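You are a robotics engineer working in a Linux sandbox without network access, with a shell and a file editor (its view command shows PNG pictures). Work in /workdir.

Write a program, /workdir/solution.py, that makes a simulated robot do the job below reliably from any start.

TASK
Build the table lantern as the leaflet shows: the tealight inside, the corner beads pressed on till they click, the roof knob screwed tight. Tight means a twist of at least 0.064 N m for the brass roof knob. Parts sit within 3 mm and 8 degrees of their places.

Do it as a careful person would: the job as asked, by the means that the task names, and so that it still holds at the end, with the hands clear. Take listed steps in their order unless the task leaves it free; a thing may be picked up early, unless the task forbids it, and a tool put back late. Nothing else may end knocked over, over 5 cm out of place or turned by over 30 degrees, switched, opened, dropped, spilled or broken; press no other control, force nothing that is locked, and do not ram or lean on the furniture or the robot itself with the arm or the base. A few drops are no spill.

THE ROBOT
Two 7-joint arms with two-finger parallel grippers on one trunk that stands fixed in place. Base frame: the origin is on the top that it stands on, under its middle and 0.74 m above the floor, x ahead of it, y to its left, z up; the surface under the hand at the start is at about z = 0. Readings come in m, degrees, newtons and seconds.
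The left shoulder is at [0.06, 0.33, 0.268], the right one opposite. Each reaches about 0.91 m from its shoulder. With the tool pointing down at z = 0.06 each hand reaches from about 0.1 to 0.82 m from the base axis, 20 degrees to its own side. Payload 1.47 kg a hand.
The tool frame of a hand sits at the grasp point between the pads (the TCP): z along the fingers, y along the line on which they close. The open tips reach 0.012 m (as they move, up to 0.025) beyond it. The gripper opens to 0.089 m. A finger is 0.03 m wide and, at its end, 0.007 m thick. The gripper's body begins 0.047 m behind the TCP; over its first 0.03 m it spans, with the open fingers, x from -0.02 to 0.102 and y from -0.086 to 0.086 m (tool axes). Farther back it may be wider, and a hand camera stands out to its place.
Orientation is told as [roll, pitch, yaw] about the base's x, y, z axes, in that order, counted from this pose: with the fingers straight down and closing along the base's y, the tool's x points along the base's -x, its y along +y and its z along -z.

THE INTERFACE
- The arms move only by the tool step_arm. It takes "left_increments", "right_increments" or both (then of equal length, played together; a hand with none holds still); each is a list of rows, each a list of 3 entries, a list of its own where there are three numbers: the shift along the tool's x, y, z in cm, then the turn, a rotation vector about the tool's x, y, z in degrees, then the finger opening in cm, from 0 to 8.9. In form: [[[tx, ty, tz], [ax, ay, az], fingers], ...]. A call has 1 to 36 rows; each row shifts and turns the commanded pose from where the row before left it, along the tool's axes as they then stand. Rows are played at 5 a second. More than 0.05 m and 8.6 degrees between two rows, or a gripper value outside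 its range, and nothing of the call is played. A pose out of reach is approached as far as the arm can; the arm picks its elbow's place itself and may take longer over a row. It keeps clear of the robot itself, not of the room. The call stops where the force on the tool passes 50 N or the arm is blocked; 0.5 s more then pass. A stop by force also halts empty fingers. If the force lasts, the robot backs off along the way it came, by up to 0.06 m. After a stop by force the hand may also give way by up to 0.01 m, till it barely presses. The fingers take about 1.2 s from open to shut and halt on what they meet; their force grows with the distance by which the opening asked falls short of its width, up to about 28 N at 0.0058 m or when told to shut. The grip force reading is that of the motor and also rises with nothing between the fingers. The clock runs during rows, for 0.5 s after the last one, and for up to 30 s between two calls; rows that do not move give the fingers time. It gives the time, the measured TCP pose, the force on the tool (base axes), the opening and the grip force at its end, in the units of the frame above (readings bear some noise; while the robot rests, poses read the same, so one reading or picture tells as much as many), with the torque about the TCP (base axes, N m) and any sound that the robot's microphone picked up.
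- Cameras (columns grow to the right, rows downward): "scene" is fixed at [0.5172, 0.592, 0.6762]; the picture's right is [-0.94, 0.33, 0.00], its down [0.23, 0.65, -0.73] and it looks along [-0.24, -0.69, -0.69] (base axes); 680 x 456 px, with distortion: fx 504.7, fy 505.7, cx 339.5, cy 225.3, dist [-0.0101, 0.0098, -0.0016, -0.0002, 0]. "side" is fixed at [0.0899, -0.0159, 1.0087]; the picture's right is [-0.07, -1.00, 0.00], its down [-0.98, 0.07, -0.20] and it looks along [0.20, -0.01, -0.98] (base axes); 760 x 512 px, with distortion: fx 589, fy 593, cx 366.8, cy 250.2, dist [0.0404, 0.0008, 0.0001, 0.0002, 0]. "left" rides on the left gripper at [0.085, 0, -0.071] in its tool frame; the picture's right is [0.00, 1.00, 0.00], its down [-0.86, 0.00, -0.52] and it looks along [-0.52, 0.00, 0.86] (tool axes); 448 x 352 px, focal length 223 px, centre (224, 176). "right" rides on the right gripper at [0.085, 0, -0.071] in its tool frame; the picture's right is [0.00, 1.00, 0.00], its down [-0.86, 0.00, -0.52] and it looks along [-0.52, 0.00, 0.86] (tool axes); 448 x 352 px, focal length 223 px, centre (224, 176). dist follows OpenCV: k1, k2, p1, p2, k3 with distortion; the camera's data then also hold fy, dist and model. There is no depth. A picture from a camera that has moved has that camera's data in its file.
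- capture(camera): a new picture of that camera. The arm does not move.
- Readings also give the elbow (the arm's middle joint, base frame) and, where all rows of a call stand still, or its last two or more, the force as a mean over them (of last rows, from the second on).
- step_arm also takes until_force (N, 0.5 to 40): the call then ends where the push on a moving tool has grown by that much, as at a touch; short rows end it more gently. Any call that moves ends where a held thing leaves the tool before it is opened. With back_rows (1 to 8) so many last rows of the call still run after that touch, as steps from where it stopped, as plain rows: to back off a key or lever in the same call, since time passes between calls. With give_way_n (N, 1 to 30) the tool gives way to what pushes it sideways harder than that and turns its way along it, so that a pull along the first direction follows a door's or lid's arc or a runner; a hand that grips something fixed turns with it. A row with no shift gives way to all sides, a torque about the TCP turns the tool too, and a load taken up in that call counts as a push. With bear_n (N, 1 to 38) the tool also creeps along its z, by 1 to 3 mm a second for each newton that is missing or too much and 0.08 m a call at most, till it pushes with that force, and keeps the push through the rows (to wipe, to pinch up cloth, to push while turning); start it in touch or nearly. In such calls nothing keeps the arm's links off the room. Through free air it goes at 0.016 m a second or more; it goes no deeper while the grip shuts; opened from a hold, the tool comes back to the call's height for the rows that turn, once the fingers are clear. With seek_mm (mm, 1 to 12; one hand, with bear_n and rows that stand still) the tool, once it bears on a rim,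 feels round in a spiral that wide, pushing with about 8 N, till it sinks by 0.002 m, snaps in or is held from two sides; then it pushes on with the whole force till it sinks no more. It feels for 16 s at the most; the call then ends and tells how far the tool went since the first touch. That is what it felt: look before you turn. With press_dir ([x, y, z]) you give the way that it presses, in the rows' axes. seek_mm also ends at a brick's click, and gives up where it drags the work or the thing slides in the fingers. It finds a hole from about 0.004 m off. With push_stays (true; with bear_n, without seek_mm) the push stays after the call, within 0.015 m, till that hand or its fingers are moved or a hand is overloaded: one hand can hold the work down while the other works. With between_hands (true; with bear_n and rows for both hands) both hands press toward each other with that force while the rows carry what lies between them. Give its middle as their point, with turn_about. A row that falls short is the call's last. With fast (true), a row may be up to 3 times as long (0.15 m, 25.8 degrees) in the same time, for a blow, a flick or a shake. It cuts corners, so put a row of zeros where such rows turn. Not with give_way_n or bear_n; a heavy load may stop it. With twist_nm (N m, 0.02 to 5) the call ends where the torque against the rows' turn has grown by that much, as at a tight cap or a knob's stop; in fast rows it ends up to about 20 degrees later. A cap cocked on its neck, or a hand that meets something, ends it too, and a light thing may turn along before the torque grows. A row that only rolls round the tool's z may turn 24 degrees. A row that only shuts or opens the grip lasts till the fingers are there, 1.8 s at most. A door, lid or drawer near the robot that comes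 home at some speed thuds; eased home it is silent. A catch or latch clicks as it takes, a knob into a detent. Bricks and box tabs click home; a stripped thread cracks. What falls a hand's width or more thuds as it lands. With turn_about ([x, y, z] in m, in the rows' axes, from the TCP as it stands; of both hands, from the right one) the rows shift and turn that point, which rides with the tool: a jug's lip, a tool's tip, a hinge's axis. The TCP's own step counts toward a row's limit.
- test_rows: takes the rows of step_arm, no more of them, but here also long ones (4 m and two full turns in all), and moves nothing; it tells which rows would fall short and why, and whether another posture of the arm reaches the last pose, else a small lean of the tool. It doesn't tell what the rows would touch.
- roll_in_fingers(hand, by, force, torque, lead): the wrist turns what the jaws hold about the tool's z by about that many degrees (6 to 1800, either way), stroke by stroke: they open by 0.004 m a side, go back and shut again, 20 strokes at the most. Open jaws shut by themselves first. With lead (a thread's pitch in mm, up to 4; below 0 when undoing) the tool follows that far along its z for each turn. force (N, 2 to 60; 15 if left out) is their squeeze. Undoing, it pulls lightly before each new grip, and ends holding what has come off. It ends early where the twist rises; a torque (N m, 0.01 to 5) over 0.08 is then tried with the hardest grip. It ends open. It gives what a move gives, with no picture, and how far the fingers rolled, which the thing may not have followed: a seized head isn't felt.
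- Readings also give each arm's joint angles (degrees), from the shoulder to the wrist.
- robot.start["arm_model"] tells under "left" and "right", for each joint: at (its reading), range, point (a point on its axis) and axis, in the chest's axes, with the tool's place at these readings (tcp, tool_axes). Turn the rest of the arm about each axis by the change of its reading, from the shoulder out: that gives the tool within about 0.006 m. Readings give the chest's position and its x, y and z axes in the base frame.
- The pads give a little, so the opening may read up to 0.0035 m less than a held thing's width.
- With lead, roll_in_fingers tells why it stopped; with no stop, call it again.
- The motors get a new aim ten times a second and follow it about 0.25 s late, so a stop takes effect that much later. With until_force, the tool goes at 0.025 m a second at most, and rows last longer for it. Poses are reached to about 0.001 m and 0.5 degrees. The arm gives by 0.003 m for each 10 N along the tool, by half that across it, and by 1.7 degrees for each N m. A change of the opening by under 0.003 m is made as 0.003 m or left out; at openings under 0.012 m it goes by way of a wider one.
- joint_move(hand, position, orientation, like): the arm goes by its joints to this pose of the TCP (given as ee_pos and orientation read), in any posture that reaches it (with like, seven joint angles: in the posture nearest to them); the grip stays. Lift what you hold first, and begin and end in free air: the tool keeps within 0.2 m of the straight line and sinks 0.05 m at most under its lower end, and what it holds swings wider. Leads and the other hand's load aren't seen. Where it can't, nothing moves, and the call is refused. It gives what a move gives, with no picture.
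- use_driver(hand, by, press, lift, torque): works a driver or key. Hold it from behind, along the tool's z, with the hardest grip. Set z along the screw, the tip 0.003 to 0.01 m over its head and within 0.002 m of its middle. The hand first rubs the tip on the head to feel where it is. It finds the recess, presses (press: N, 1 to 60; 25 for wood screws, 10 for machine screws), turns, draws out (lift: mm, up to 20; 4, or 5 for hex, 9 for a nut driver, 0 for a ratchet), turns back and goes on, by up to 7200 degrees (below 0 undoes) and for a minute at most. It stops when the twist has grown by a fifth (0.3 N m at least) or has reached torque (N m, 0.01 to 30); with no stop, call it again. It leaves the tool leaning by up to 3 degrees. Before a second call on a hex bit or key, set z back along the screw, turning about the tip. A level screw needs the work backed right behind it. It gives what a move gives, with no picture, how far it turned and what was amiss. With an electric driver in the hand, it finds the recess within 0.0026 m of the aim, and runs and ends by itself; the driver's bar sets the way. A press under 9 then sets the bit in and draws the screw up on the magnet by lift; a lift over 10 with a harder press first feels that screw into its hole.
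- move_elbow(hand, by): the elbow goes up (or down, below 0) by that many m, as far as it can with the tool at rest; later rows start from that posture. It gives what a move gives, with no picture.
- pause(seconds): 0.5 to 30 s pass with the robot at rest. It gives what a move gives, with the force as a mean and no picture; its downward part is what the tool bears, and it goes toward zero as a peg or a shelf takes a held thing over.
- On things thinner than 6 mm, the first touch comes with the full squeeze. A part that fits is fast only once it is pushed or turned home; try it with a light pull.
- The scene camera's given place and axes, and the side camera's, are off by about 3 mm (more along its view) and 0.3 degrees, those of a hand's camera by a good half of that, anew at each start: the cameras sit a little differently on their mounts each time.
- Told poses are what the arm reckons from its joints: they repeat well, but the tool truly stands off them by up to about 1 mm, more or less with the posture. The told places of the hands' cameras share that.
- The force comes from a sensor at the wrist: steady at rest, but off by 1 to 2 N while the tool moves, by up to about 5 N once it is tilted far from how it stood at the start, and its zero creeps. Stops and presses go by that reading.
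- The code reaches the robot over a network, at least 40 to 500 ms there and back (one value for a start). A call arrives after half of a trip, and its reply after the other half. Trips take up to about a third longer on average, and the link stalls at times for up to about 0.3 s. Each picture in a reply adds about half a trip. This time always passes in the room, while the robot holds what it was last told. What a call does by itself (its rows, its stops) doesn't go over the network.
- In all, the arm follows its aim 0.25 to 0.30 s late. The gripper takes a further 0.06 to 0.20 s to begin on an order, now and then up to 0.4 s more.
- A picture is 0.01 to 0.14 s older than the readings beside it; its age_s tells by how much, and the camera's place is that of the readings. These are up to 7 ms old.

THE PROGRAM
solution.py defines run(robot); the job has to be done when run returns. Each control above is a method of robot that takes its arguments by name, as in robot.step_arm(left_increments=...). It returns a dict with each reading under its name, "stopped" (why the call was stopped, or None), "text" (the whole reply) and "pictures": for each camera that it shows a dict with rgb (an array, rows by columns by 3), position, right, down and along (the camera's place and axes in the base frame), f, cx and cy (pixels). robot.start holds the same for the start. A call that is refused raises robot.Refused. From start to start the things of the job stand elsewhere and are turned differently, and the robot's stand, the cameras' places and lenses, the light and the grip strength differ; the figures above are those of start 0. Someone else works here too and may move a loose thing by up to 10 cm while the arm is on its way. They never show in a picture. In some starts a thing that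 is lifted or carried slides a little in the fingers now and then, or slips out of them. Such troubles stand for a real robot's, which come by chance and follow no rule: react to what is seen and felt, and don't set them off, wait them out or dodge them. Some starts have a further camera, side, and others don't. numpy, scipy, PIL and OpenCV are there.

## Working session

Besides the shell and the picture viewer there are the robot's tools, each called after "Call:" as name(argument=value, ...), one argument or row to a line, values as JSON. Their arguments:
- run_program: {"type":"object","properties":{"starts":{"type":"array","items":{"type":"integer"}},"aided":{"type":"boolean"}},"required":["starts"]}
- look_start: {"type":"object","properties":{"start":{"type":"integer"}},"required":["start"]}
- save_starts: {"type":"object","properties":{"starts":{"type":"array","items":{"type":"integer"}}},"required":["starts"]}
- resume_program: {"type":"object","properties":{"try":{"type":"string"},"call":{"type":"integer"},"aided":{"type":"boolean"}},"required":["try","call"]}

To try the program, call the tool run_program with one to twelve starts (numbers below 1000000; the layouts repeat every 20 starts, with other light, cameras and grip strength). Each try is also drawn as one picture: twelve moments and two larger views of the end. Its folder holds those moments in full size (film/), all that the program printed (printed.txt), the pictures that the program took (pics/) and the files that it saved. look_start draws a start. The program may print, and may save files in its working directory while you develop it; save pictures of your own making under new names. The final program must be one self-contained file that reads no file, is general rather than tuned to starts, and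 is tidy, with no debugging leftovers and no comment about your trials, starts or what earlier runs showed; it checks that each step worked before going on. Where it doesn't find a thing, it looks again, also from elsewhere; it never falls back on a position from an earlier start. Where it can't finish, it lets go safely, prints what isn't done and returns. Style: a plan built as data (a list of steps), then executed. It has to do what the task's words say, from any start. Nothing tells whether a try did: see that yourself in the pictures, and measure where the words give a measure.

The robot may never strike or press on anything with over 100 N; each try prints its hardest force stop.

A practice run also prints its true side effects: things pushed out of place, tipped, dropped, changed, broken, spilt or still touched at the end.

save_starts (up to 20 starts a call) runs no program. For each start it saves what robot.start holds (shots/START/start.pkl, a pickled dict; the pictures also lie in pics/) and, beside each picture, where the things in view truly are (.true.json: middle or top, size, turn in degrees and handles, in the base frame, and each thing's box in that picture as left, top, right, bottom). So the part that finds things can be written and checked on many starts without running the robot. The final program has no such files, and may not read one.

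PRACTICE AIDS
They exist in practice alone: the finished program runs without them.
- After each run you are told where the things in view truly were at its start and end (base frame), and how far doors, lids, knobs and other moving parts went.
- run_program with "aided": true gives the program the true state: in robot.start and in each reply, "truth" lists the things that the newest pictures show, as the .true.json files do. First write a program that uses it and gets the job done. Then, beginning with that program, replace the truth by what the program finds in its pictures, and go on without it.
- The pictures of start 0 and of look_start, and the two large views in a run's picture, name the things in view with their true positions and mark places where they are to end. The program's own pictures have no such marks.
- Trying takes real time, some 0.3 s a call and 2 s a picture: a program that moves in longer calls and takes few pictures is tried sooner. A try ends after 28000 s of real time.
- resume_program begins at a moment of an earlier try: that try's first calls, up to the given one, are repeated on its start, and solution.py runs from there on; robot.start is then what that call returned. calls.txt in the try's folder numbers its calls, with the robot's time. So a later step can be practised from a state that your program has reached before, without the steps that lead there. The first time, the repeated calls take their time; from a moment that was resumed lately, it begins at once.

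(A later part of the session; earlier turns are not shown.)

```bash
cd /workdir && cat src/a_base.py src/b_hand.py src/c_view.py
```

```text
"""Builds the table lantern as its leaflet shows.

Lengths are in millimetres and angles in degrees, in the robot's base frame.
"""
import contextlib
import copy
import functools
import itertools
from collections.abc import Callable
from dataclasses import dataclass, replace

import cv2
import numpy as np
from scipy.spatial.transform import Rotation

# ---------------------------------------------------------------- geometry

UP = np.array([0.0, 0.0, 1.0])
TOOL_DOWN = np.diag([-1.0, 1.0, -1.0])


class Trouble(Exception):
    """A step did not work out as planned."""


class Missing(Trouble):
    """A part is not where it was."""

    def __init__(self, part):
        super().__init__(f"the {part.kind.name} is not where it was")
        self.part = part


class Crowded(Trouble):
    """No hand can get at any of some parts."""

    def __init__(self, parts):
        super().__init__(f"the {parts[0].kind.name} is out of reach")
        self.parts = parts


class GiveUp(Trouble):
    """Trying again will not help."""


def vec(*values):
    return np.array(values, float)


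def norm(v):
    return float(np.linalg.norm(v))


def least(options):
    """The option whose first entry, its cost, is the least."""
    return min(options, key=lambda option: option[0])


def lattice(xs, ys, zs):
    return np.stack(np.meshgrid(xs, ys, zs), -1).reshape(-1, 3).astype(float)


def rot(turn):
    """The rotation matrix of a rotation vector."""
    return cv2.Rodrigues(np.radians(np.asarray(turn, float)))[0]


def turn_of(R):
    """The rotation vector of a rotation matrix that turns by less than half a turn."""
    sine = vec(R[2, 1] - R[1, 2], R[0, 2] - R[2, 0], R[1, 0] - R[0, 1]) / 2
    return sine / max(norm(sine), 1e-12) * np.degrees(np.arctan2(norm(sine), (np.trace(R) - 1) / 2))


def rz(angle):
    c, s = np.cos(np.radians(angle)), np.sin(np.radians(angle))
    return np.array([[c, -s, 0], [s, c, 0], [0, 0, 1]])


def heading(v):
    return float(np.degrees(np.arctan2(v[1], v[0])))


def wrap(angle, period=360):
    return (angle + period / 2) % period - period / 2


class Pose:
    """A place p and axes R; a @ b chains two poses."""

    def __init__(self, p=(0, 0, 0), R=None):
        self.p = np.array(p, float)
        self.R = np.eye(3) if R is None else R

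    def __matmul__(self, other):
        return Pose(self.at(other.p), self.R @ other.R)

    def at(self, points):
        return np.asarray(points, float) @ self.R.T + self.p

    def inverse(self):
        return Pose(-self.R.T @ self.p, self.R.T)

    def shifted(self, by):
        return Pose(self.p + by, self.R)

    def at_height(self, z):
        return Pose((self.p[0], self.p[1], z), self.R)

    def nudged(self, six):
        """Shifted along and turned about its own axes."""
        return self @ Pose(six[:3], rot(six[3:]))

    def near(self, other, shift, turn):
        cosine = (np.trace(self.R.T @ other.R) - 1) / 2
        return norm(self.p - other.p) <= shift and cosine >= np.cos(np.radians(turn))

    @property
    def yaw(self):
        return heading(self.R[:, 1]) - 90

    @property
    def lean(self):
        return np.degrees(np.arccos(np.clip(self.R[2, 2], -1, 1)))


def upright(x, y, z=0.0, yaw=0.0):
    return Pose((x, y, z), rz(yaw))


def tool_down(x, y, z, yaw):
    return Pose((x, y, z), rz(yaw) @ TOOL_DOWN)


# A solid is an array of boxes; each box is its middle, its three axes and its half sizes.

def box(xs, ys, zs):
    ends = np.array([xs, ys, zs], float)
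    return np.vstack([ends.mean(1), np.eye(3), abs(ends[:, 1] - ends[:, 0]) / 2])[None]


def column(radius, zs):
    slab = box((-.97 * radius, .97 * radius), (-.45 * radius, .45 * radius), zs)
    return around(slab, 4, 45)


def placed(rows, pose):
    """Boxes or edges taken to a pose: the first row is a point, all but the last are directions."""
    rows = rows.copy()
    rows[:, :-1] = rows[:, :-1] @ pose.R.T
    rows[:, 0] += pose.p
    return rows


def around(rows, count=4, step=90):
    return np.concatenate([placed(rows, upright(0, 0, 0, step * k)) for k in range(count)])


def points_in(block, steps):
    return block[0] + (steps * block[4]) @ block[1:4]


def corners(block):
    return points_in(block, lattice((-1, 1), (-1, 1), (-1, 1)))


def heights(solid):
    """How low and how high each box reaches."""
    reach = (abs(solid[:, 1:4, 2]) * solid[:, 4]).sum(1)
    return solid[:, 0, 2] - reach, solid[:, 0, 2] + reach


def gap(solid, other):
    """The gap between two solids, below zero where they overlap."""
    a, b = np.broadcast_arrays(solid[:, None], other[None])
    ways = np.cross(a[:, :, 1:4, None], b[:, :, None, 1:4]).reshape(*a.shape[:2], 9, 3)
    ways = np.concatenate([a[:, :, 1:4], b[:, :, 1:4], ways], 2)
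    length = np.linalg.norm(ways, axis=3)
    apart = abs(ways @ (b - a)[:, :, 0, :, None])
    for c in (a, b):
        apart -= abs(ways @ c[:, :, 1:4].swapaxes(2, 3)) @ c[:, :, 4, :, None]
    return np.where(length > .01, apart[..., 0] / np.maximum(length, .01), -np.inf).max(2).min(initial=np.inf)


def grown(solid, by):
    solid = solid.copy()
    solid[:, 4] += by
    return solid


def inside(points, solid):
    local = np.einsum("bij,pbj->pbi", solid[:, 1:4], points[:, None] - solid[:, 0])
    return (abs(local) < solid[:, 4]).all(2).any(1)


def hidden(points, eye, solid):
    """Which points the solid hides from the eye."""
    axes, half = solid[:, 1:4], solid[:, 4]
    start = np.einsum("bij,bj->bi", axes, eye - solid[:, 0])
    way = np.einsum("bij,pj->pbi", axes, points - eye) + 1e-9
    a, b = (-half - start) / way, (half - start) / way
    enter, leave = np.minimum(a, b).max(2), np.maximum(a, b).min(2)
    short_of_point = 1 - 3 / np.linalg.norm(points - eye, axis=1)[:, None]
    return ((enter < leave) & (leave > 0) & (enter < short_of_point)).any(1)


# ---------------------------------------------------------------- the hands

OPEN, PAD, CAMERA = 88.9, 18.0, vec(85, 0, -71)
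ROW_SHIFT, ROW_TURN, MOST_ROWS = 48.0, 8.3, 36
SCATTER, TRUST = vec(.7, .7, .7, .4, .4, .4), vec(.25, .25, .25, .08, .08, .08)
SHOULDER_Z, TOOL_LENGTH, WRIST_OFFSET, SPAN = 268.0, 247.0, 76.0, (114.0, 641.0)


def tilt_of(tool):
    return 180 - tool.lean


def tip_reach(opening):
    """How far the finger tips reach beyond the TCP; they swing forward as they close."""
    return np.sqrt(55.0 ** 2 - ((opening - 18) / 2) ** 2) - 30


def fingers(opening):
    tip, half = tip_reach(opening), opening / 2
    return around(np.concatenate([box((-16, 16), (half, half + 7.5), (tip - 22, tip)),
                                  box((-16, 16), (half, half + 14), (tip - 42, tip - 22)),
                                  box((-18, 18), (max(half - 8, .7 * half), half + 28), (tip - 58, tip - 42)),
                                  box((-18, 18), (.6 * half, .25 * opening + 65), (-85, tip - 58))]), 2, 180)


def gripper(opening):
    """The gripper with its camera as a solid in the tool's frame."""
    return np.concatenate([fingers(opening),
                           box((-24, 24), (-52, 52), (-85, -47)),
                           box((-36, 36), (-55, 55), (-130, -85)),
                           box((-45, 45), (-55, 55), (-300, -130)),
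                           box((-62, -35), (-18, 18), (-122, -80)),
                           box((68, 103), (-20, 20), (-110, -58))])


@functools.cache
def hull(opening):
    """Points just outside the gripper's corners."""
    return np.concatenate([corners(block) for block in grown(gripper(opening), (6, 7, 2))])


class Hand:
    """One arm with its gripper and camera. Its aim is the pose that was last commanded."""

    def __init__(self, robot, side):
        self.robot, self.side = robot, side
        self.sign = 1 if side == "left" else -1
        self.shoulder = vec(60, 330 * self.sign, SHOULDER_Z)
        self.mount, self.heard, self.held = np.zeros(6), "", None
        self.barred = []    # poses that have turned out to be beyond it
        self.read(robot.start)
        self.aim, self.grip = self.pose, min(self.width, OPEN)

    def read(self, reply):
        roll, pitch, yaw = reply[self.side + "_orientation"]
        self.pose = Pose(1000 * np.array(reply[self.side + "_ee_pos"]),
                         rz(yaw) @ rot((0, pitch, 0)) @ rot((roll, 0, 0)) @ TOOL_DOWN)
        self.width = 1000 * reply[self.side + "_width"]
        self.twist = reply[self.side + "_ft_torque"][2]
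        self.joints = reply[self.side + "_joint angles"]
        self.elbow = 1000 * np.array(reply[self.side + "_elbow"])
        self.heard += str(reply.get("heard", ""))
        self.reply = reply

    def wrist(self, pose):
        """The angle of the last joint at a pose, with the elbow straight up."""
        return wrap(self.sign * (pose.yaw - heading(pose.p - self.shoulder)) - 180)

    def over(self, place, height, wrist, radii=(220, 600)):
        """The tool pointing down over a place, or as near as is comfortable, with the last joint at an angle."""
        out = place - self.shoulder
        yaw = heading(out) + self.sign * (wrist + 180)
        return self.from_polar(np.clip(norm(out[:2]), *radii), heading(out), 0, yaw, 0, 0, 0).at_height(height)

    def margin(self, pose):
        """How far a pose lies within the arm's reach."""
        axis = pose.R[:, 2]
        out = pose.p - TOOL_LENGTH * axis - self.shoulder
        across = out - axis * (out @ axis)
        span = norm(out - WRIST_OFFSET * across / norm(across))
        beside_shoulder = norm((pose.p - 200 * axis - self.shoulder)[:2])
        return min(span - SPAN[0], SPAN[1] - span, beside_shoulder - 172)

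    def polar(self, pose, wrist):
        """A pose as numbers that blend into a path round the shoulder, short of the wrist's stop."""
        out = pose.p - self.shoulder
        yaw = heading(out) + self.sign * (wrist + 180)
        return np.r_[norm(out[:2]), heading(out), out[2], yaw, turn_of(rz(-yaw) @ pose.R @ TOOL_DOWN)]

    def from_polar(self, radius, bearing, height, yaw, *tilt):
        return Pose(self.shoulder + rz(bearing) @ (radius, 0, height), rz(yaw) @ rot(tilt) @ TOOL_DOWN)

    def path(self, way, shift=ROW_SHIFT):
        """The poses, one to a row, that lead from the aim through those of a way."""
        wrist = self.joints[6] + wrap(self.wrist(self.aim) - self.joints[6])
        a, poses = self.polar(self.aim, wrist), []
        for pose in way:
            turn = wrap(self.wrist(pose) - wrist)
            wrist = wrist + turn if abs(turn) < 20 else self.wrist(pose)
            b = self.polar(pose, wrist)
            length = norm((b - a)[:3] * (1, np.radians(max(a[0], b[0])), 1))
            count = int(np.ceil(max(1, length / shift, (abs(b[3] - a[3]) + norm((b - a)[4:])) / ROW_TURN)))
            poses += [self.from_polar(*c) for c in np.linspace(a, b, count + 1)[1:]]
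            a = b
        return poses

    def rows(self, poses):
        steps = [a.inverse() @ b for a, b in zip([self.aim] + poses, poses)]
        return [[(step.p / 10).tolist(), np.round(turn_of(step.R), 6).tolist(), self.grip / 10] for step in steps]

    def reaches(self, way):
        poses = self.path(way)
        rows = self.rows(poses[::-1 - len(poses) // MOST_ROWS][::-1])
        return "every row is in reach" in self.robot.test_rows(**{self.side + "_increments": rows})["text"]

    def move(self, *way, grip=None, shift=ROW_SHIFT, rest=0, **options):
        """Goes through the poses; gives why the arm stopped early, or None."""
        self.grip = self.grip if grip is None else float(np.clip(grip, 0, OPEN))
        poses = self.path(way or [self.aim], shift)
        poses += poses[-1:] * rest
        if "until_force" in options:    # a tilted tool feels its own weight as it moves
            options["until_force"] += tilt_of(self.aim) / 6
        rows, stopped = self.rows(poses), None
        while rows and not stopped:
            self.read(self.robot.step_arm(**{self.side + "_increments": rows[:MOST_ROWS]}, **options))
            rows, stopped = rows[MOST_ROWS:], self.reply["stopped"]
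        aim = poses[-1]
        if stopped:
            aim = min(self.path(way or [self.aim], .3), key=lambda pose: norm(pose.p - self.pose.p))
        if aim.near(self.pose, 10, 10):
            miss = aim.inverse() @ self.pose
            miss = np.r_[miss.p, turn_of(miss.R)]
            self.aim = aim.nudged(miss - np.clip(miss, -SCATTER, SCATTER) * (1 - TRUST * bool(way)))
        else:
            self.aim = self.pose
        return stopped

    def do(self, control, **arguments):
        """Uses one of the robot's own controls on this hand; gives why it stopped."""
        self.read(getattr(self.robot, control)(hand=self.side, **arguments))
        self.aim = self.pose
        return self.reply["stopped"]

    def look(self):
        return View(self, self.robot.capture(camera=self.side)["pictures"][self.side])


# ---------------------------------------------------------------- measuring by edges

# An edge sample is a point, its direction with the thing's inside to the left, and a tint:
# the mix of red, green and blue in which the inside is the brighter. A mix that sums to 0 is a hue, in light or shade.
ANY, REDDER, YELLOWER, WHITER = (0, 0, 0), (1, 0, 0), (0, 0, -1), (.5, 0, .5)
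BRASSY, COPPERY, LESS_GREEN = (1, 0, -1), (1, -1, 0), (2, -3, 1)


def line(a, b, tint, step=3.0):
    a, b = vec(*a), vec(*b)
    count = max(2, int(norm(b - a) / step))
    points = a + (np.arange(count)[:, None] + .5) / count * (b - a)
    return np.stack(np.broadcast_arrays(points, (b - a) / norm(b - a), vec(*tint)), 1)


def ring(middle, radius, tint, count=24, axes=np.eye(3)):
    angles = np.arange(count) * 2 * np.pi / count
    out = np.stack([np.cos(angles), np.sin(angles), 0 * angles], 1)
    return np.stack(np.broadcast_arrays(vec(*middle) + radius * out @ axes.T,
                                        np.cross(UP, out) @ axes.T, vec(*tint)), 1)


def square(half, z, tint, trim=1.0, step=3.0):
    return around(line((half, trim - half, z), (half, half - trim, z), tint, step))


def hole(edges):
    return edges * vec(1, -1, 1)[:, None]


def flanks(eye, x, y, radius, zs, tint, step=4.0):
    """The two sides of an upright cylinder as the eye sees it."""
    across = rz(heading(eye - (x, y, 0)))[:, 1] * radius
    low, high = vec(x, y, zs[0]), vec(x, y, zs[1])
    return np.concatenate([line(low + across, high + across, tint, step),
                           line(high - across, low - across, tint, step)])


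def drum(eye, radius, height, tint):
    """The outline of an upright cylinder as the eye sees it."""
    top, foot = ring((0, 0, height), radius, tint, 40), ring((0, 0, 0), radius, tint, 40)
    return np.where(foot[:, :1] @ eye[:, None] > radius ** 2, foot, top)


def outline(eye, block, tint, step=3.0):
    """The edges of a box that stand out against what lies behind it."""
    middle, half, edges = block[0, 0], block[0, 4], []
    for k in range(3):
        along, first, second = np.roll(np.eye(3), -k, 0)
        for a, b in ((first, second), (second, -first), (-first, -second), (-second, first)):
            corner = middle + (a + b) * half
            facing = [(eye - corner) @ side > 0 for side in (a, b)]
            if facing[0] != facing[1]:
                reach = along * (half - 1) * (1 if facing[0] else -1)
                edges.append(line(corner - reach, corner + reach, tint, step))
    return np.concatenate(edges)


def ball(eye, middle, radius, tint):
    """The outline of a ball as the eye sees it."""
    toward = (eye - middle) / norm(eye - middle)
    across = rz(heading(toward))[:, 1]
    return ring(middle, radius * (1 + .5 * (radius / norm(eye - middle)) ** 2), tint, 28,
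                np.stack([across, np.cross(toward, across), toward], 1))


# Hue, saturation and brightness, once the table's felt has set the white balance.
COLOURS = {"felt": ((72, 160), (.1, .34), (50, 225)),
           "wood": ((28, 70), (.07, .78), (135, 999)),
           "white": ((-60, 300), (0, .22), (160, 999)),
           "copper": ((14, 33), (.5, 1), (70, 999)),
           "brass": ((30, 58), (.45, 1), (50, 999)),
           "red": ((-20, 14), (.55, 1), (50, 999)),
           "yellow": ((37, 62), (.44, 1), (90, 999)),
           "green": ((72, 150), (.24, 1), (45, 999)),
           "blue": ((200, 250), (.25, 1), (45, 999)),
           "any": ((-60, 300), (0, 1), (0, 9999))}
FELT, FELT_CHROMA = vec(128, 150, 123), 42
TABLE = lattice(np.arange(-40, 720, 4), np.arange(-680, 440, 4), 0)


def bits_of(colours):
    return sum(1 << list(COLOURS).index(name) for name in set(colours.split()))


class View:
    """A picture of a hand's camera."""

    def __init__(self, hand, picture):
        self.hand = hand
        self.image = picture["rgb"].astype(np.float32)
        u, _, v = np.linalg.svd(np.array([picture["right"], picture["down"], picture["along"]]).T)
        self.told = Pose(1000 * np.array(picture["position"]), u @ v)
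        self.focal, self.middle = picture["f"], vec(picture["cx"] - .5, picture["cy"] - .5)
        self.tool = hand.pose
        self.fingers = placed(fingers(hand.width), hand.pose)

    def colours(self):
        """For each pixel one bit per colour; no bit on the border and on the gripper."""
        image = cv2.GaussianBlur(self.image, (3, 3), .6) + 1
        shown = np.zeros(image.shape[:2], np.uint8)
        shown[1:-18, 1:-1] = 1
        for block in self.fingers:
            cv2.fillConvexPoly(shown, cv2.convexHull(np.int32(self.pixels(corners(block)) + .5)), 0)
        spots = self.spots(TABLE)
        table = np.vstack([image[spots][shown[spots] > 0], FELT])
        greenness = table[:, 1] / table[:, 0]
        felt = np.median(table[greenness >= np.percentile(greenness, 60)], 0)
        hsv = cv2.cvtColor(np.float32(image * FELT / felt), cv2.COLOR_RGB2HSV)
        hsv[..., 0] = (hsv[..., 0] + 60) % 360 - 60
        bits = sum(((hsv >= np.transpose(limits)[0]) & (hsv <= np.transpose(limits)[1])).all(2) << bit
                   for bit, limits in enumerate(COLOURS.values()))
        felt = bits & bits_of("felt")
        bits = np.where(felt & (hsv[..., 1] * hsv[..., 2] < FELT_CHROMA), bits_of("felt any"), bits - felt)
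        yellowish = (image[..., 1] > 245) & (image[..., 1] > image[..., 2] + 50)
        glare = bits_of("wood white any") + bits_of("yellow") * yellowish
        return np.where(np.median(image, 2) > 235, glare | bits & bits_of("yellow"), bits) * shown

    @property
    def camera(self):
        return self.told.nudged(self.hand.mount)

    def pixels(self, points, camera=None):
        seen = (camera or self.camera).inverse().at(points)
        return self.middle + self.focal * seen[..., :2] / np.maximum(seen[..., 2:], 1)

    def spots(self, points):
        """The rows and columns of the pixels nearest to the points."""
        pixels = np.clip(self.pixels(points) + .5, 0, vec(*self.image.shape[1::-1]) - 1).astype(int)
        return pixels[..., 1], pixels[..., 0]

    def samples(self, points):
        """The picture's red, green and blue at rows of points."""
        return cv2.remap(self.image, self.pixels(points).astype(np.float32), None, cv2.INTER_LINEAR)

    def shows(self, points, colours):
        """Which points the picture shows in one of the colours, and which it shows at all."""
        bits = self.colours[self.spots(points)]
        return bits & bits_of(colours) > 0, bits > 0

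    def sees(self, points, blinds=None):
        """Which points are in the picture and not behind the fingers or the blinds."""
        pixels = self.pixels(points)
        inside = ((pixels > 3) & (pixels < vec(*self.image.shape[1::-1]) - (4, 18))).all(1)
        solid = self.fingers if blinds is None else np.concatenate([self.fingers, blinds])
        return inside & ~hidden(points, self.camera.p, solid)

    def covered(self, solid):
        """Which pixels show the solid."""
        rows, columns = self.image.shape[:2]
        rays = (lattice(np.arange(1.5, columns, 4), np.arange(1.5, rows, 4), self.focal) - (*self.middle, 0)) * 4
        return hidden(self.camera.at(rays), self.camera.p, solid).reshape(rows // 4, -1).repeat(4, 0).repeat(4, 1)

    def match(self, edges, reach):
        """For each sample the nearest strong edge: its pixel, its normal and its strength."""
        pixels = self.pixels(edges[:, 0])
        along = self.pixels(edges[:, 0] + .1 * edges[:, 1]) - pixels
        along /= np.linalg.norm(along, axis=1)[:, None] + 1e-12
        out = along[:, ::-1] * (-1, 1)
        steps = np.arange(-reach - 1, reach + 1.01, .25)
        grid = (pixels[:, None, None] + steps[:, None, None] * out[:, None, None]
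                + vec(-.8, 0, .8)[:, None] * along[:, None, None]).reshape(len(edges), -1, 2)
        profile = cv2.remap(self.image, grid.astype(np.float32), None, cv2.INTER_CUBIC,
                            borderMode=cv2.BORDER_REPLICATE).reshape(len(edges), -1, 3, 3).mean(2)
        hue, tint, steps = profile / (profile.sum(2, keepdims=True) + 30), edges[:, 2], steps[3:-3]
        fall = profile[:, :-6] - profile[:, 6:]
        right_hue = np.einsum("psc,pc->ps", hue[:, :-6] - hue[:, 6:], tint) + ~tint.any(1)[:, None]
        right_hue = np.clip(15 * cv2.dilate(right_hue, np.ones((1, 7))) - .2, 0, 1)
        strength = np.where(tint.sum(1)[:, None], np.einsum("psc,pc->ps", fall, tint),
                            .7 * np.linalg.norm(fall, axis=2) * right_hue)
        before, here, after = strength[:, :-2], strength[:, 1:-1], strength[:, 2:]
        peaks = np.where((here >= before) & (here > after), here, 0)
        best = np.arange(len(edges)), np.argmax(peaks * np.exp(-.5 * (steps[1:-1] / reach) ** 2), 1)
        bend = np.minimum(before[best] - 2 * here[best] + after[best], -1e-6)
        offset = steps[1:-1][best[1]] + np.clip((before[best] - after[best]) / bend / 8, -.25, .25)
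        return pixels + offset[:, None] * out, out, peaks[best]

    def agreement(self, edges):
        """How clearly the picture has edges right at the samples, from 0 to 1."""
        edges = edges[self.sees(edges[:, 0])]
        return np.sqrt(np.minimum(self.match(edges, 2)[2] / 40, 1)).mean() if len(edges) else 0


def fit(edges_for, pose, views, spread, reaches=(4, 3, 2, 1.5), blinds=None, mount_spread=0):
    """Lays a thing's edges on the pictures.

    Gives its pose and the share of its visible edges that are where they belong. With a
    mount_spread it also learns how the camera sits on the hand.
    """
    spread = np.r_[spread, mount_spread * vec(1, 1, 1, .1, .1, .1), .3]
    free = np.flatnonzero(spread)
    hand, x, share = views[0].hand, np.zeros(13), 0.0
    mounts = {view.hand: view.hand.mount for view in views}
    for reach in reaches:
        now, matches, visible = pose.nudged(x[:6]), [], 0
        for view in views:
            edges = edges_for(now.inverse().at(view.camera.p))
            edges = edges[view.sees(now.at(edges[:, 0]), blinds)]
            visible += len(edges)
            if len(edges):
                pixels, out, strength = view.match(placed(edges, now), reach)
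                found = strength > 8
                matches.append((view, edges[found], pixels[found], out[found]))
        if sum(len(match[1]) for match in matches) < 8:
            share = 0.0
            break

        def misses(x):
            at = pose.nudged(x[:6])
            return np.concatenate([
                ((view.pixels(at.at(edges[:, 0]), view.told.nudged(mounts[view.hand] + x[6:12])) - pixels) * out).sum(1)
                + x[12] for view, edges, pixels, out in matches])

        for _ in range(3):
            miss = misses(x)
            slope = np.stack([(misses(x + 1e-3 * np.eye(13)[k]) - miss) / 1e-3 for k in free], 1)
            weight = 2 / (1 + (4 * miss / reach) ** 2) ** 1.5
            prior = 1 / spread[free] ** 2
            x[free] -= np.linalg.solve(slope.T @ (slope * weight[:, None]) + np.diag(prior),
                                       slope.T @ (weight * miss) + prior * x[free])
        hand.mount = mounts[hand] + x[6:12]
        share = (abs(misses(x)) < .7).sum() / visible
    hand.mount = hand.mount if share > .6 else mounts[hand]
    return pose.nudged(x[:6]), share
```

```bash
cd /workdir && cat src/d_parts.py src/e_find.py
```

```text
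# ---------------------------------------------------------------- the parts

# A part's frame lies in the middle of its underside, with z up.
ROD, ROD_TOP, BASE_TOP, POST_TOP, BEAD_HEIGHT = 50.0, 132.0, 18.0, 114.0, 15.0
CORNERS = [(ROD, ROD), (-ROD, ROD), (-ROD, -ROD), (ROD, -ROD)]
SPINS = tuple(lattice(0, 0, (0, 22.5, 45, 67.5)))
TILTS, CROSSWISE = (0, -10, -20, -30, 15, 30, 40), (90, -90, 75, -75, 105, -105, 60, -60, 120, -120)


@dataclass(frozen=True)
class Grip:
    """A way to hold a sort of part."""
    tips: tuple            # where the finger tips go
    width: float           # what they meet there
    opening: float
    play: float            # how far the part can slide before it falls
    turns: tuple = (0,)    # the turns of the tool that will do
    tilts: tuple = TILTS
    inset: float = 0       # how much deeper than usual a tilted tool reaches
    under: float = 0       # how much deeper the tips go where there is room under the part


@dataclass(eq=False)
class Kind:
    """A sort of part. A sign is points, colours and whether the points show them; the first sign lies on the part."""
    name: str
    solid: np.ndarray
    edges: Callable = None
    signs: list = None
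    grip: Grip = None      # the grip in which it is fitted
    spares: tuple = ()     # the grips in which it can be picked up when it has fallen over
    symmetry: float = 0    # the least turn that leaves it the same; 0 for a round part
    rest: float = 0        # how high it stands when it is laid out
    turns: range = range(1)    # the turns at which it is looked for
    stances: tuple = ((0, 0, 0),)   # turns that only a close look tells apart
    alike: tuple = ((0, 0, 0),)     # turns about its middle that keep its rough shape
    motif: tuple = None    # a point of its motif that is plain when the part is upside down
    lean: float = .3       # how far it may lean where it stands
    swing: float = 2       # how much of a swing between the pads a picture can tell
    sunk: float = -1       # how deep it stands in its rack
    vivid: bool = False    # its tint stands out against anything, not just against the felt
    radius: float = 0      # of a ball, which stands on a flat that has the hole in it

    def body(self):
        """Points all through it, out to its corners."""
        return np.vstack([points_in(block, lattice(*[np.linspace(-1, 1, 4)] * 3)) for block in grown(self.solid, -1.5)])

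    def filling(self):
        """Points spread evenly through it."""
        steps = 2 * (np.arange(90)[:, None] * (.755, .414, .570) % 1) - 1
        return np.array([points_in(block, step) for block, step in zip(itertools.cycle(grown(self.solid, -1)), steps)])

    @property
    def middle(self):
        return (self.body.min(0) + self.body.max(0)) / 2

    def turned(self, pose, turn):
        """A pose turned about the part's middle."""
        return pose @ Pose(self.middle, rot(turn)) @ Pose(-self.middle)

    def levelled(self, pose):
        """A pose in which the part nearly lies on a face, made to lie on it."""
        face = np.round(pose.R[2])
        return self.turned(pose, np.degrees(np.cross(face, pose.R[2]))) if norm(face - pose.R[2]) < .03 else pose

    def edges_in_rack(self, eye):
        edges = self.edges(eye)
        return edges[edges[:, 0, 2] > self.sunk]

    def edges_anywhere(self, eye):
        return self.edges(eye) * vec(1, 1, self.vivid)[:, None]

    def edges_at(self, pose):
        return self.edges_in_rack if abs(pose.p[2] - self.rest) < 3 and pose.lean < 10 else self.edges_anywhere


def slab(half, zs):
    return box((-half, half), (-half, half), zs)


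def on_ring(radius, z, count=16):
    return ring((0, 0, z), radius, ANY, count)[:, 0]


def on_disc(radius, z):
    return np.vstack([on_ring(radius, z, 8), on_ring(radius / 2, z, 4)])


def on_square(half, z, step=20):
    return square(half, z, ANY, 0, step)[:, 0]


def base_edges(eye):
    recess = placed(hole(square(10.8, BASE_TOP, REDDER, 2.5)), upright(ROD, ROD))
    rods = [flanks(eye, x, y, 2, (30, ROD_TOP - 6), YELLOWER) for x, y in CORNERS]
    return np.concatenate([square(69, BASE_TOP, REDDER, 7), around(recess),
                           hole(ring((0, 0, BASE_TOP), 23.4, REDDER, 36))] + rods)


def post_edges(eye):
    top = np.concatenate([line((10, a, 100), (10, b, 100), ANY, 1.2) for a, b in ((-9, -3), (3, 9))])
    sides = outline(eye, POST.solid, ANY, 6)
    if eye[2] < 130:
        return sides
    return np.concatenate([around(top), hole(ring((0, 0, 100), 2.4, REDDER, 16)), sides[sides[:, 0, 2] < 99.9]])


def frame_edges(eye):
    return np.concatenate([square(64, 9, REDDER, 6), hole(square(40, 9, REDDER, 4)),
                           around(hole(ring((ROD, ROD, 9), 2.5, REDDER, 12)))])


def roof_edges(eye):
    """An eave shows as an edge only where the slope above it faces the eye."""
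    eaves = around(np.concatenate([line((46.8, -34, 9.3), (46.8, 34, 9.3), COPPERY),
                                   line((45.8, 35.8, 9.3), (35.8, 45.8, 9.3), COPPERY, 2)]))
    slope = .65 * np.cross(eaves[:, 1], UP) + .76 * UP
    return np.concatenate([eaves[((eye - eaves[:, 0]) * slope).sum(1) > 3], ring((0, 0, 51.5), 11.85, ANY)])


def panel(colour, tint, motif):
    def border(x, z):
        return np.vstack([lattice((-x, x), 0, np.linspace(20, 85, 6)), lattice(np.linspace(-30, 30, 6), 0, z)])

    def edges(eye):
        """Seen edge on, only its corners tell where it is, so they count eight times."""
        side = np.copysign(43.5, eye[0])
        every = np.concatenate([outline(eye, pane, tint, 10), line((side, -.5, 95), (side, .5, 95), ANY)])
        return np.repeat(every, np.where(every[:, 1, 1], 8 if abs(eye[1]) < .4 * norm(eye) else 0, 1), 0)

    pane = box((-43.5, 43.5), (-1.5, 1.5), (0, 95))
    spares = (*(Grip((0, 0, z), 87, OPEN, 3, (90,), CROSSWISE, 1) for z in (6, 32)),
              Grip((0, 0, 12), 3, 30, 20, (0,), CROSSWISE, -20))
    return Kind(colour + " panel", pane, edges, [(border(38, 85), colour, True), (border(52, 105), colour, False)],
                Grip((0, 0, 71), 3, 30, 20), spares, symmetry=180, rest=4, turns=range(0, 180, 6),
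                stances=((0, 0, 0), (4, 0, 0), (-4, 0, 0)), alike=((0, 0, 0), (0, 90, 0)), motif=motif,
                lean=2, sunk=12, vivid=True)


BASE = Kind("base", np.concatenate([slab(69, (0, BASE_TOP)), around(box((48, 52), (48, 52), (0, ROD_TOP)))]),
            base_edges,
            [(lattice((-62, -20, 20, 62), (-62, -20, 20, 62), BASE_TOP), "wood white", True),
             (on_square(77, 14), "felt", True)],
            Grip((ROD, ROD, 72), 4, 30, 0, (0, 45, 90, 135, 180, 225, 270, 315)), symmetry=90, turns=range(0, 90, 5))
DISH = Kind("dish", column(22.5, (0, 14)), lambda eye: drum(eye, 22.5, 14, BRASSY),
            [(on_disc(17, 10), "brass wood white", True), (on_ring(20, 12), "brass", True),
             (on_ring(29, 7), "felt", True)], Grip((0, 0, 6.5), 45, 62, 7), swing=.3)
TEALIGHT = Kind("tealight", column(19, (0, 17)), lambda eye: drum(eye, 19, 17, WHITER),
                [(on_disc(15, 17), "white", True), (on_ring(26, 10), "felt", True)],
                Grip((0, 0, 11.5), 38, 56, 5), swing=.3)
POST = Kind("post", slab(10, (0, 100)), post_edges,
            [(lattice((-5, 5), (-5, 5), (25, 50, 75, 96)), "wood brass", True),
             (on_square(16, 100, 8), "wood brass", False)],
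            Grip((0, 0, 73), 20, 36, 22, (0, 90, 180, 270)),
            tuple(Grip((0, 0, z), 20, 27, 6, (0, 90), CROSSWISE, 6) for z in (6, 20, 34, 50)),
            symmetry=360, rest=12, stances=SPINS, alike=SPINS)
RED, YELLOW = panel("red", (1, -1, 0), (18, 0, 63)), panel("yellow", (0, 1, -1), (0, 0, 72))
GREEN, BLUE = panel("green", (-1.5, 3, -1.5), (0, 0, 73)), panel("blue", (-.5, -.5, 1), (15, 0, 34))
FRAME = Kind("frame", around(box((40, 64), (-40, 64), (0, 9))), frame_edges,
             [(np.vstack([on_square(46, 9, 30), on_square(58, 9)]), "wood white", True),
              (lattice((-25, 0, 25), (-25, 0, 25), 9), "wood white", False), (on_square(72, 9), "wood white", False)],
             Grip((52, 0, 1.5), 24, 44, 13, (90, 270), under=7.5), symmetry=90, rest=14, turns=range(0, 90, 5))
BEAD = Kind("bead", column(8, (0, 15)), lambda eye: ball(eye, vec(0, 0, 7), 8.5, LESS_GREEN),
            [(on_disc(5, 7), "white wood", True), (on_ring(13, 7), "felt", True)],
            Grip((0, 0, 1.5), 16, 32, 6, inset=4), swing=0, radius=8.5)
ROOF = Kind("roof", np.concatenate([around(box((-47, 47), (-35, 35), (0, 10)), 2), slab(34, (10, 20)),
                                    slab(23, (20, 30)), column(12, (30, 50)), slab(2, (50, 58))]), roof_edges,
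            [(np.vstack([on_square(39, 12), on_square(25, 25, 25)]), "copper", True), (on_square(55, 7), "felt", True)],
            Grip((0, 0, 37), 24, 44, 12, (0, 30, 60)), symmetry=90, turns=range(0, 90, 6))
KNOB = Kind("knob", column(9.5, (0, 17.5)), lambda eye: ball(eye, vec(0, 0, 8), 9.6, BRASSY),
            [(on_disc(6, 8), "brass", True), (on_ring(15, 8), "felt", True)],
            Grip((0, 0, 2), 19.5, 36, 6, tilts=(0,), inset=4), swing=0, radius=9.6)

# The posts come in a row on a dark board.
PEGS = lattice((-81, -27, 27, 81), 0, POST.rest)
BOARD = box((-104, 104), (-28.5, 28.5), (0, POST.rest))
RACK = Kind("post rack", BOARD,
            lambda eye: np.concatenate([outline(eye, BOARD, ANY, 6)]
                                       + [placed(square(10, 100, REDDER), Pose(peg)) for peg in PEGS]),
            [(np.vstack([PEGS + z * UP for z in (20, 45, 70, 95)]), "wood brass", True),
             (lattice(np.linspace(-98, 98, 9), (-21, 21), POST.rest), "felt wood white", False),
             (np.vstack([lattice(np.linspace(-98, 98, 9), (-35, 35), 6), lattice((-111, 111), (-18, 0, 18), 6)]),
              "felt", True)],
            symmetry=180, turns=range(0, 180, 4))

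# The panels come in the slots of a second board, and the frame on the two rails of a third.
SLOTS = Kind("panel rack", np.concatenate([box((-114, 114), ys, (0, 16)) for ys in ((-59, -47), (-33, 33), (47, 59))]))
STAND = Kind("frame stand",
             np.concatenate([box((-53, 53), (-65, 65), (0, 4)), around(box((-53, 53), (23, 33), (4, 14)), 2, 180)]),
             lambda eye: np.concatenate([line((-38, y, 14), (38, y, 14), ANY) for y in (-34, -22, 22, 34)]))

# The leaflet leans away from its lower edge.
LEAN, SHEET = Pose(R=rot((0, -60, 0))), box((0, 297), (-210, 210), (-1, 0))
LEAFLET = Kind("leaflet", placed(box((0, 297), (-210, 210), (-6, 0)), LEAN),
               lambda eye: placed(outline(LEAN.inverse().at(eye), SHEET, WHITER, 10), LEAN),
               [(LEAN.at(np.vstack([lattice(8, np.linspace(-200, 200, 21), 0), lattice((40, 80), (-200, 200), 0)])),
                 "white wood", True), (lattice(-6, np.linspace(-200, 200, 21), 0), "white wood", False),
                (LEAN.at(lattice((10, 30, 50), (-220, 220), 0)), "felt", True)], symmetry=360, turns=range(-12, 13, 2))


@dataclass(eq=False)
class Part:
    kind: Kind
    pose: Pose
    hole: np.ndarray = None    # the way that a ball's hole faces, unless it is underneath

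    @property
    def solid(self):
        return placed(self.kind.solid, self.pose)

    def edges(self, eye):
        return placed(self.kind.edges(self.pose.inverse().at(eye)), self.pose)


@dataclass(eq=False)
class Load(Part):
    """A part between the fingers; its pose is in the tool's frame."""
    grip: Grip = None
    taken: Pose = None    # its pose when the fingers shut on it
    ready: bool = True    # it is held so that it can be fitted


def solid_of(parts):
    return np.concatenate([np.zeros((0, 5, 3))] + [part.solid for part in parts])


def edges_of(parts, among):
    """The edges of some parts of an assembly, without those that later parts cover."""
    def edges(eye):
        each = [part.edges(eye) for part in parts]
        covers = [grown(solid_of(among[among.index(part) + 1:]), 1.5) for part in parts]
        return np.concatenate([own[~inside(own[:, 0], cover)] for own, cover in zip(each, covers)])
    return edges


# ---------------------------------------------------------------- finding by colour

CELL, RIM = 3.0, 80
GRID = lattice(np.arange(-60 - RIM * CELL, 720 + RIM * CELL, CELL),
               np.arange(-700 - RIM * CELL, 460 + RIM * CELL, CELL), 0)
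GRID = GRID.reshape(-1, len(set(GRID[:, 0])), 3)
PLACES = GRID[RIM:-RIM, RIM:-RIM]


def shares(layers, points):
    """For each place on the table, the share of the points that fall on set cells of their layers."""
    rows, columns = PLACES.shape[:2]
    total = np.zeros((rows, columns), np.uint8)
    for (x, y), layer in zip(np.rint(points[:, :2] / CELL).astype(int) + RIM, layers):
        total += layer[y:y + rows, x:x + columns]
    return total.astype(np.float32) / len(points)


def likeness(kind, views):
    """For each place the turn at which the pictures show the kind's signs best, and how well.

    Felt that any picture shows through the part speaks against it.
    """
    @functools.cache
    def seen(view, z):
        return view.colours[view.spots(GRID + (z + kind.rest) * UP)]

    @functools.cache
    def layer(view, z, colours, wanted):
        return np.uint8((seen(view, z) > 0) & ((seen(view, z) & bits_of(colours) > 0) == wanted))

    def share(view, yaw, points, colours, wanted=True):
        return shares([layer(view, round(z), colours, wanted) for z in points[:, 2]], points @ rz(yaw).T)

    body, results = kind.signs[0][0], []
    for yaw in kind.turns:
        scores = [np.prod([share(view, yaw, *sign) / np.maximum(share(view, yaw, sign[0], "any"), .8)
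                           for sign in kind.signs], 0) for view in views]
        sightings = sum(share(view, yaw, body, "any") for view in views)
        see_through = np.max([share(view, yaw, body, "felt") for view in views], 0)
        results.append((np.max(scores, 0) + sum(scores) / np.maximum(sightings, 1)) / 2 * (1 - see_through))
    return np.take(kind.turns, np.argmax(results, 0)), np.max(results, 0)


def candidates(kind, views, most):
    """The poses at which the pictures show the kind's colours best, each with its likeness."""
    yaws, scores = (a.ravel() for a in likeness(kind, views))
    places = PLACES.reshape(-1, 3) + kind.rest * UP
    for _ in range(most):
        best = scores.argmax()
        if scores[best] < .2:
            return
        distance = np.linalg.norm(places - places[best], axis=1)
        weight = np.maximum(scores - .85 * scores[best], 0) * (distance < 10)
        yield upright(*(weight @ places / weight.sum()), yaws[best]), scores[best]
        scores[distance < 22] = 0


def evidence(kind, view, known):
    """How much each pixel speaks for a part: a patch of its colours, not too wide, that no known thing explains."""
    own = np.uint8(view.colours & bits_of(kind.signs[0][1]) > 0)
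    if kind.motif:
        cv2.drawContours(own, cv2.findContours(own, cv2.RETR_EXTERNAL, cv2.CHAIN_APPROX_NONE)[0], -1, 1, cv2.FILLED)
    width = max(kind.grip.width, 2 * np.median(kind.solid[0, 4])) * view.focal / view.camera.p[2]
    wide = cv2.morphologyEx(own, cv2.MORPH_OPEN, np.ones((int(2.5 * width) | 1,) * 2))
    boards = (heights(known)[1] < 19) & (known[:, 4].max(1) > 30)
    felt, explained = view.colours & bits_of("felt") > own, view.covered(known[~boards]) | (wide > 0)
    speaks = np.select([felt, view.colours == 0, explained],
                       [-1, 0, (1 if kind.vivid else .3) * own - .15], 1.5 * own - .5)
    return cv2.GaussianBlur(speaks, (0, 0), .8)


def colouring(kind, pose, views, blinds):
    """How far the pictures show a part's colours where it would be, from 0 to 1."""
    points, colours = pose.at(kind.filling), kind.signs[0][1]
    seen = [(view, points[view.sees(points, blinds)]) for view in views]
    own, pale = (np.concatenate([view.shows(points, names)[0] for view, points in seen] + [[0]]).mean()
                 for names in (colours, colours + " wood white"))
    return min(pale, .5 + 2 * own)


def tumbles(kind, views, known, most):
    """The poses, in any stance, in which a part covers the most evidence. A swarm of guesses climbs to them."""
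    maps, chance = [evidence(kind, view, known) for view in views], np.random.default_rng(0)
    body = kind.filling - kind.middle
    faces = np.prod(np.ptp(kind.body, axis=0) + 3) / (np.ptp(kind.body, axis=0) + 3)

    def score(places, turns):
        points, total = places[:, None] + body @ turns.swapaxes(1, 2), 0
        for view, layer in zip(views, maps):
            sight = (places - view.camera.p)[:, None] @ turns
            area = abs(sight[:, 0]) @ faces / np.maximum(np.linalg.norm(sight, axis=(1, 2)), 100) ** 3
            total += layer[view.spots(points)].mean(1) * area * view.camera.p[2] ** 2 / faces.max()
        return total / len(views) - .02 * np.maximum(-points[..., 2].min(1), 0)

    room = np.vstack([TABLE + z * UP for z in (5, 18, 35, 60, 95, 128)])
    weight = np.maximum(sum(layer[view.spots(room)] for view, layer in zip(views, maps)), 1e-2) ** 3
    on_a_face = Rotation.create_group("O").as_matrix()
    resting = chance.choice([rz(yaw) for yaw in range(90)], 4000) @ chance.choice(on_a_face, 4000)
    turns = np.concatenate([resting, Rotation.random(4000, random_state=0).as_matrix()])
    places = chance.choice(room, 8000, p=weight / weight.sum()) - (turns @ chance.choice(body, 8000)[..., None])[..., 0]
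    scores = score(places, turns)
    for size in np.geomspace(1, .06, 120):
        keep = np.argsort(-scores)[:600]
        places, turns, scores = places[keep], turns[keep], scores[keep]
        steps = size * chance.normal(size=(600, 6)) * chance.random((600, 1))
        trial = places + 14 * steps[:, :3], Rotation.from_rotvec(.6 * steps[:, 3:]).as_matrix() @ turns
        gain = score(*trial) - scores
        for now, then in zip((places, turns, scores), (*trial, scores + gain)):
            now[gain > 0] = then[gain > 0]
    for _ in range(most):
        best = scores.argmax()
        if scores[best] > .05:
            yield Pose(places[best], turns[best] if kind.symmetry else None) @ Pose(-kind.middle)
        scores[np.linalg.norm(places - places[best], axis=1) < 8 + np.ptp(kind.body) / 5] = 0


def groove_turn(view, post, trust):
    """The quarter turn that makes a post's -x and -y the sides that show a notch in its top; trust favours none."""
    side = np.vstack([lattice((-8.6, -7), (-.9, .9), 100), lattice(-7.5, (-5.5, 5.5), 100)])
    colours = view.samples(post.at([side @ rz(turn).T for turn in (0, 90, 180, 270)]))
    plain = colours[:, 4:].mean(1, keepdims=True)
    notch = np.sort(np.linalg.norm(colours[:, :4] - plain, axis=2))[:, 2:].mean(1) / np.linalg.norm(plain, axis=(1, 2))
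    return 90 * np.argmax(notch + np.roll(notch, -1) + (trust, 0, 0, 0))


def rail_turn(views, frame):
    """The quarter turn that lays a frame's x along the rails that show through it."""
    fits = [(view, *fit(FRAME.edges, frame, [view], (4, 4, 0, 0, 0, 5))) for view in views]
    return max((0, 90), key=lambda turn: sum(
        view.agreement(placed(STAND.edges(view.camera.p), pose.at_height(0) @ upright(0, 0, 0, turn)))
        for view, pose, share in fits if share > .6))


HOLE_AXES = np.array([rz(bearing) @ rot((0, tilt, 0)) for tilt in range(0, 121, 8) for bearing in range(0, 360, 8)])


def hole_way(views, part):
    """The way in which a ball's dark hole faces, or None if no picture shows it."""
    flat = part.kind.radius - 1.5
    middle, dark, seen = part.pose.at(part.kind.middle), 0, 0
    for view in views:
        light = view.samples(middle + np.vstack([on_ring(.8, flat, 4), on_ring(4, flat, 8)]) @ HOLE_AXES.swapaxes(1, 2))
        light = light.sum(2) + 30
        weight = np.clip(3 * HOLE_AXES[:, :, 2] @ (view.camera.p - middle) / norm(view.camera.p - middle) - .9, 0, 1)
        dark, seen = dark + weight * (1 - light[:, :4].mean(1) / np.sort(light[:, 4:])[:, 1]), seen + weight
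    score = dark / np.maximum(seen, 1)
    return HOLE_AXES[np.argmax(score), :, 2] if np.max(score) > .2 else None


def as_it_lies(kind, pose, views):
    """The part that fills a shape, with what the pictures tell about which way up it is."""
    if kind.radius:
        part = Part(kind, Pose(pose.at(kind.middle) - kind.middle))
        return replace(part, hole=hole_way(views, part))
    if kind.motif and pose.lean > 15:
        spots = [[kind.motif, vec(*kind.motif) * (-1, 1, 1)]]
        pose = max((pose, kind.turned(pose, (0, 180, 0))),
                   key=lambda pose: sum(view.samples(pose.at(spots)).min(2).sum() for view in views))
    return Part(kind, pose if pose.lean > 2 else upright(*pose.p, pose.yaw))
```

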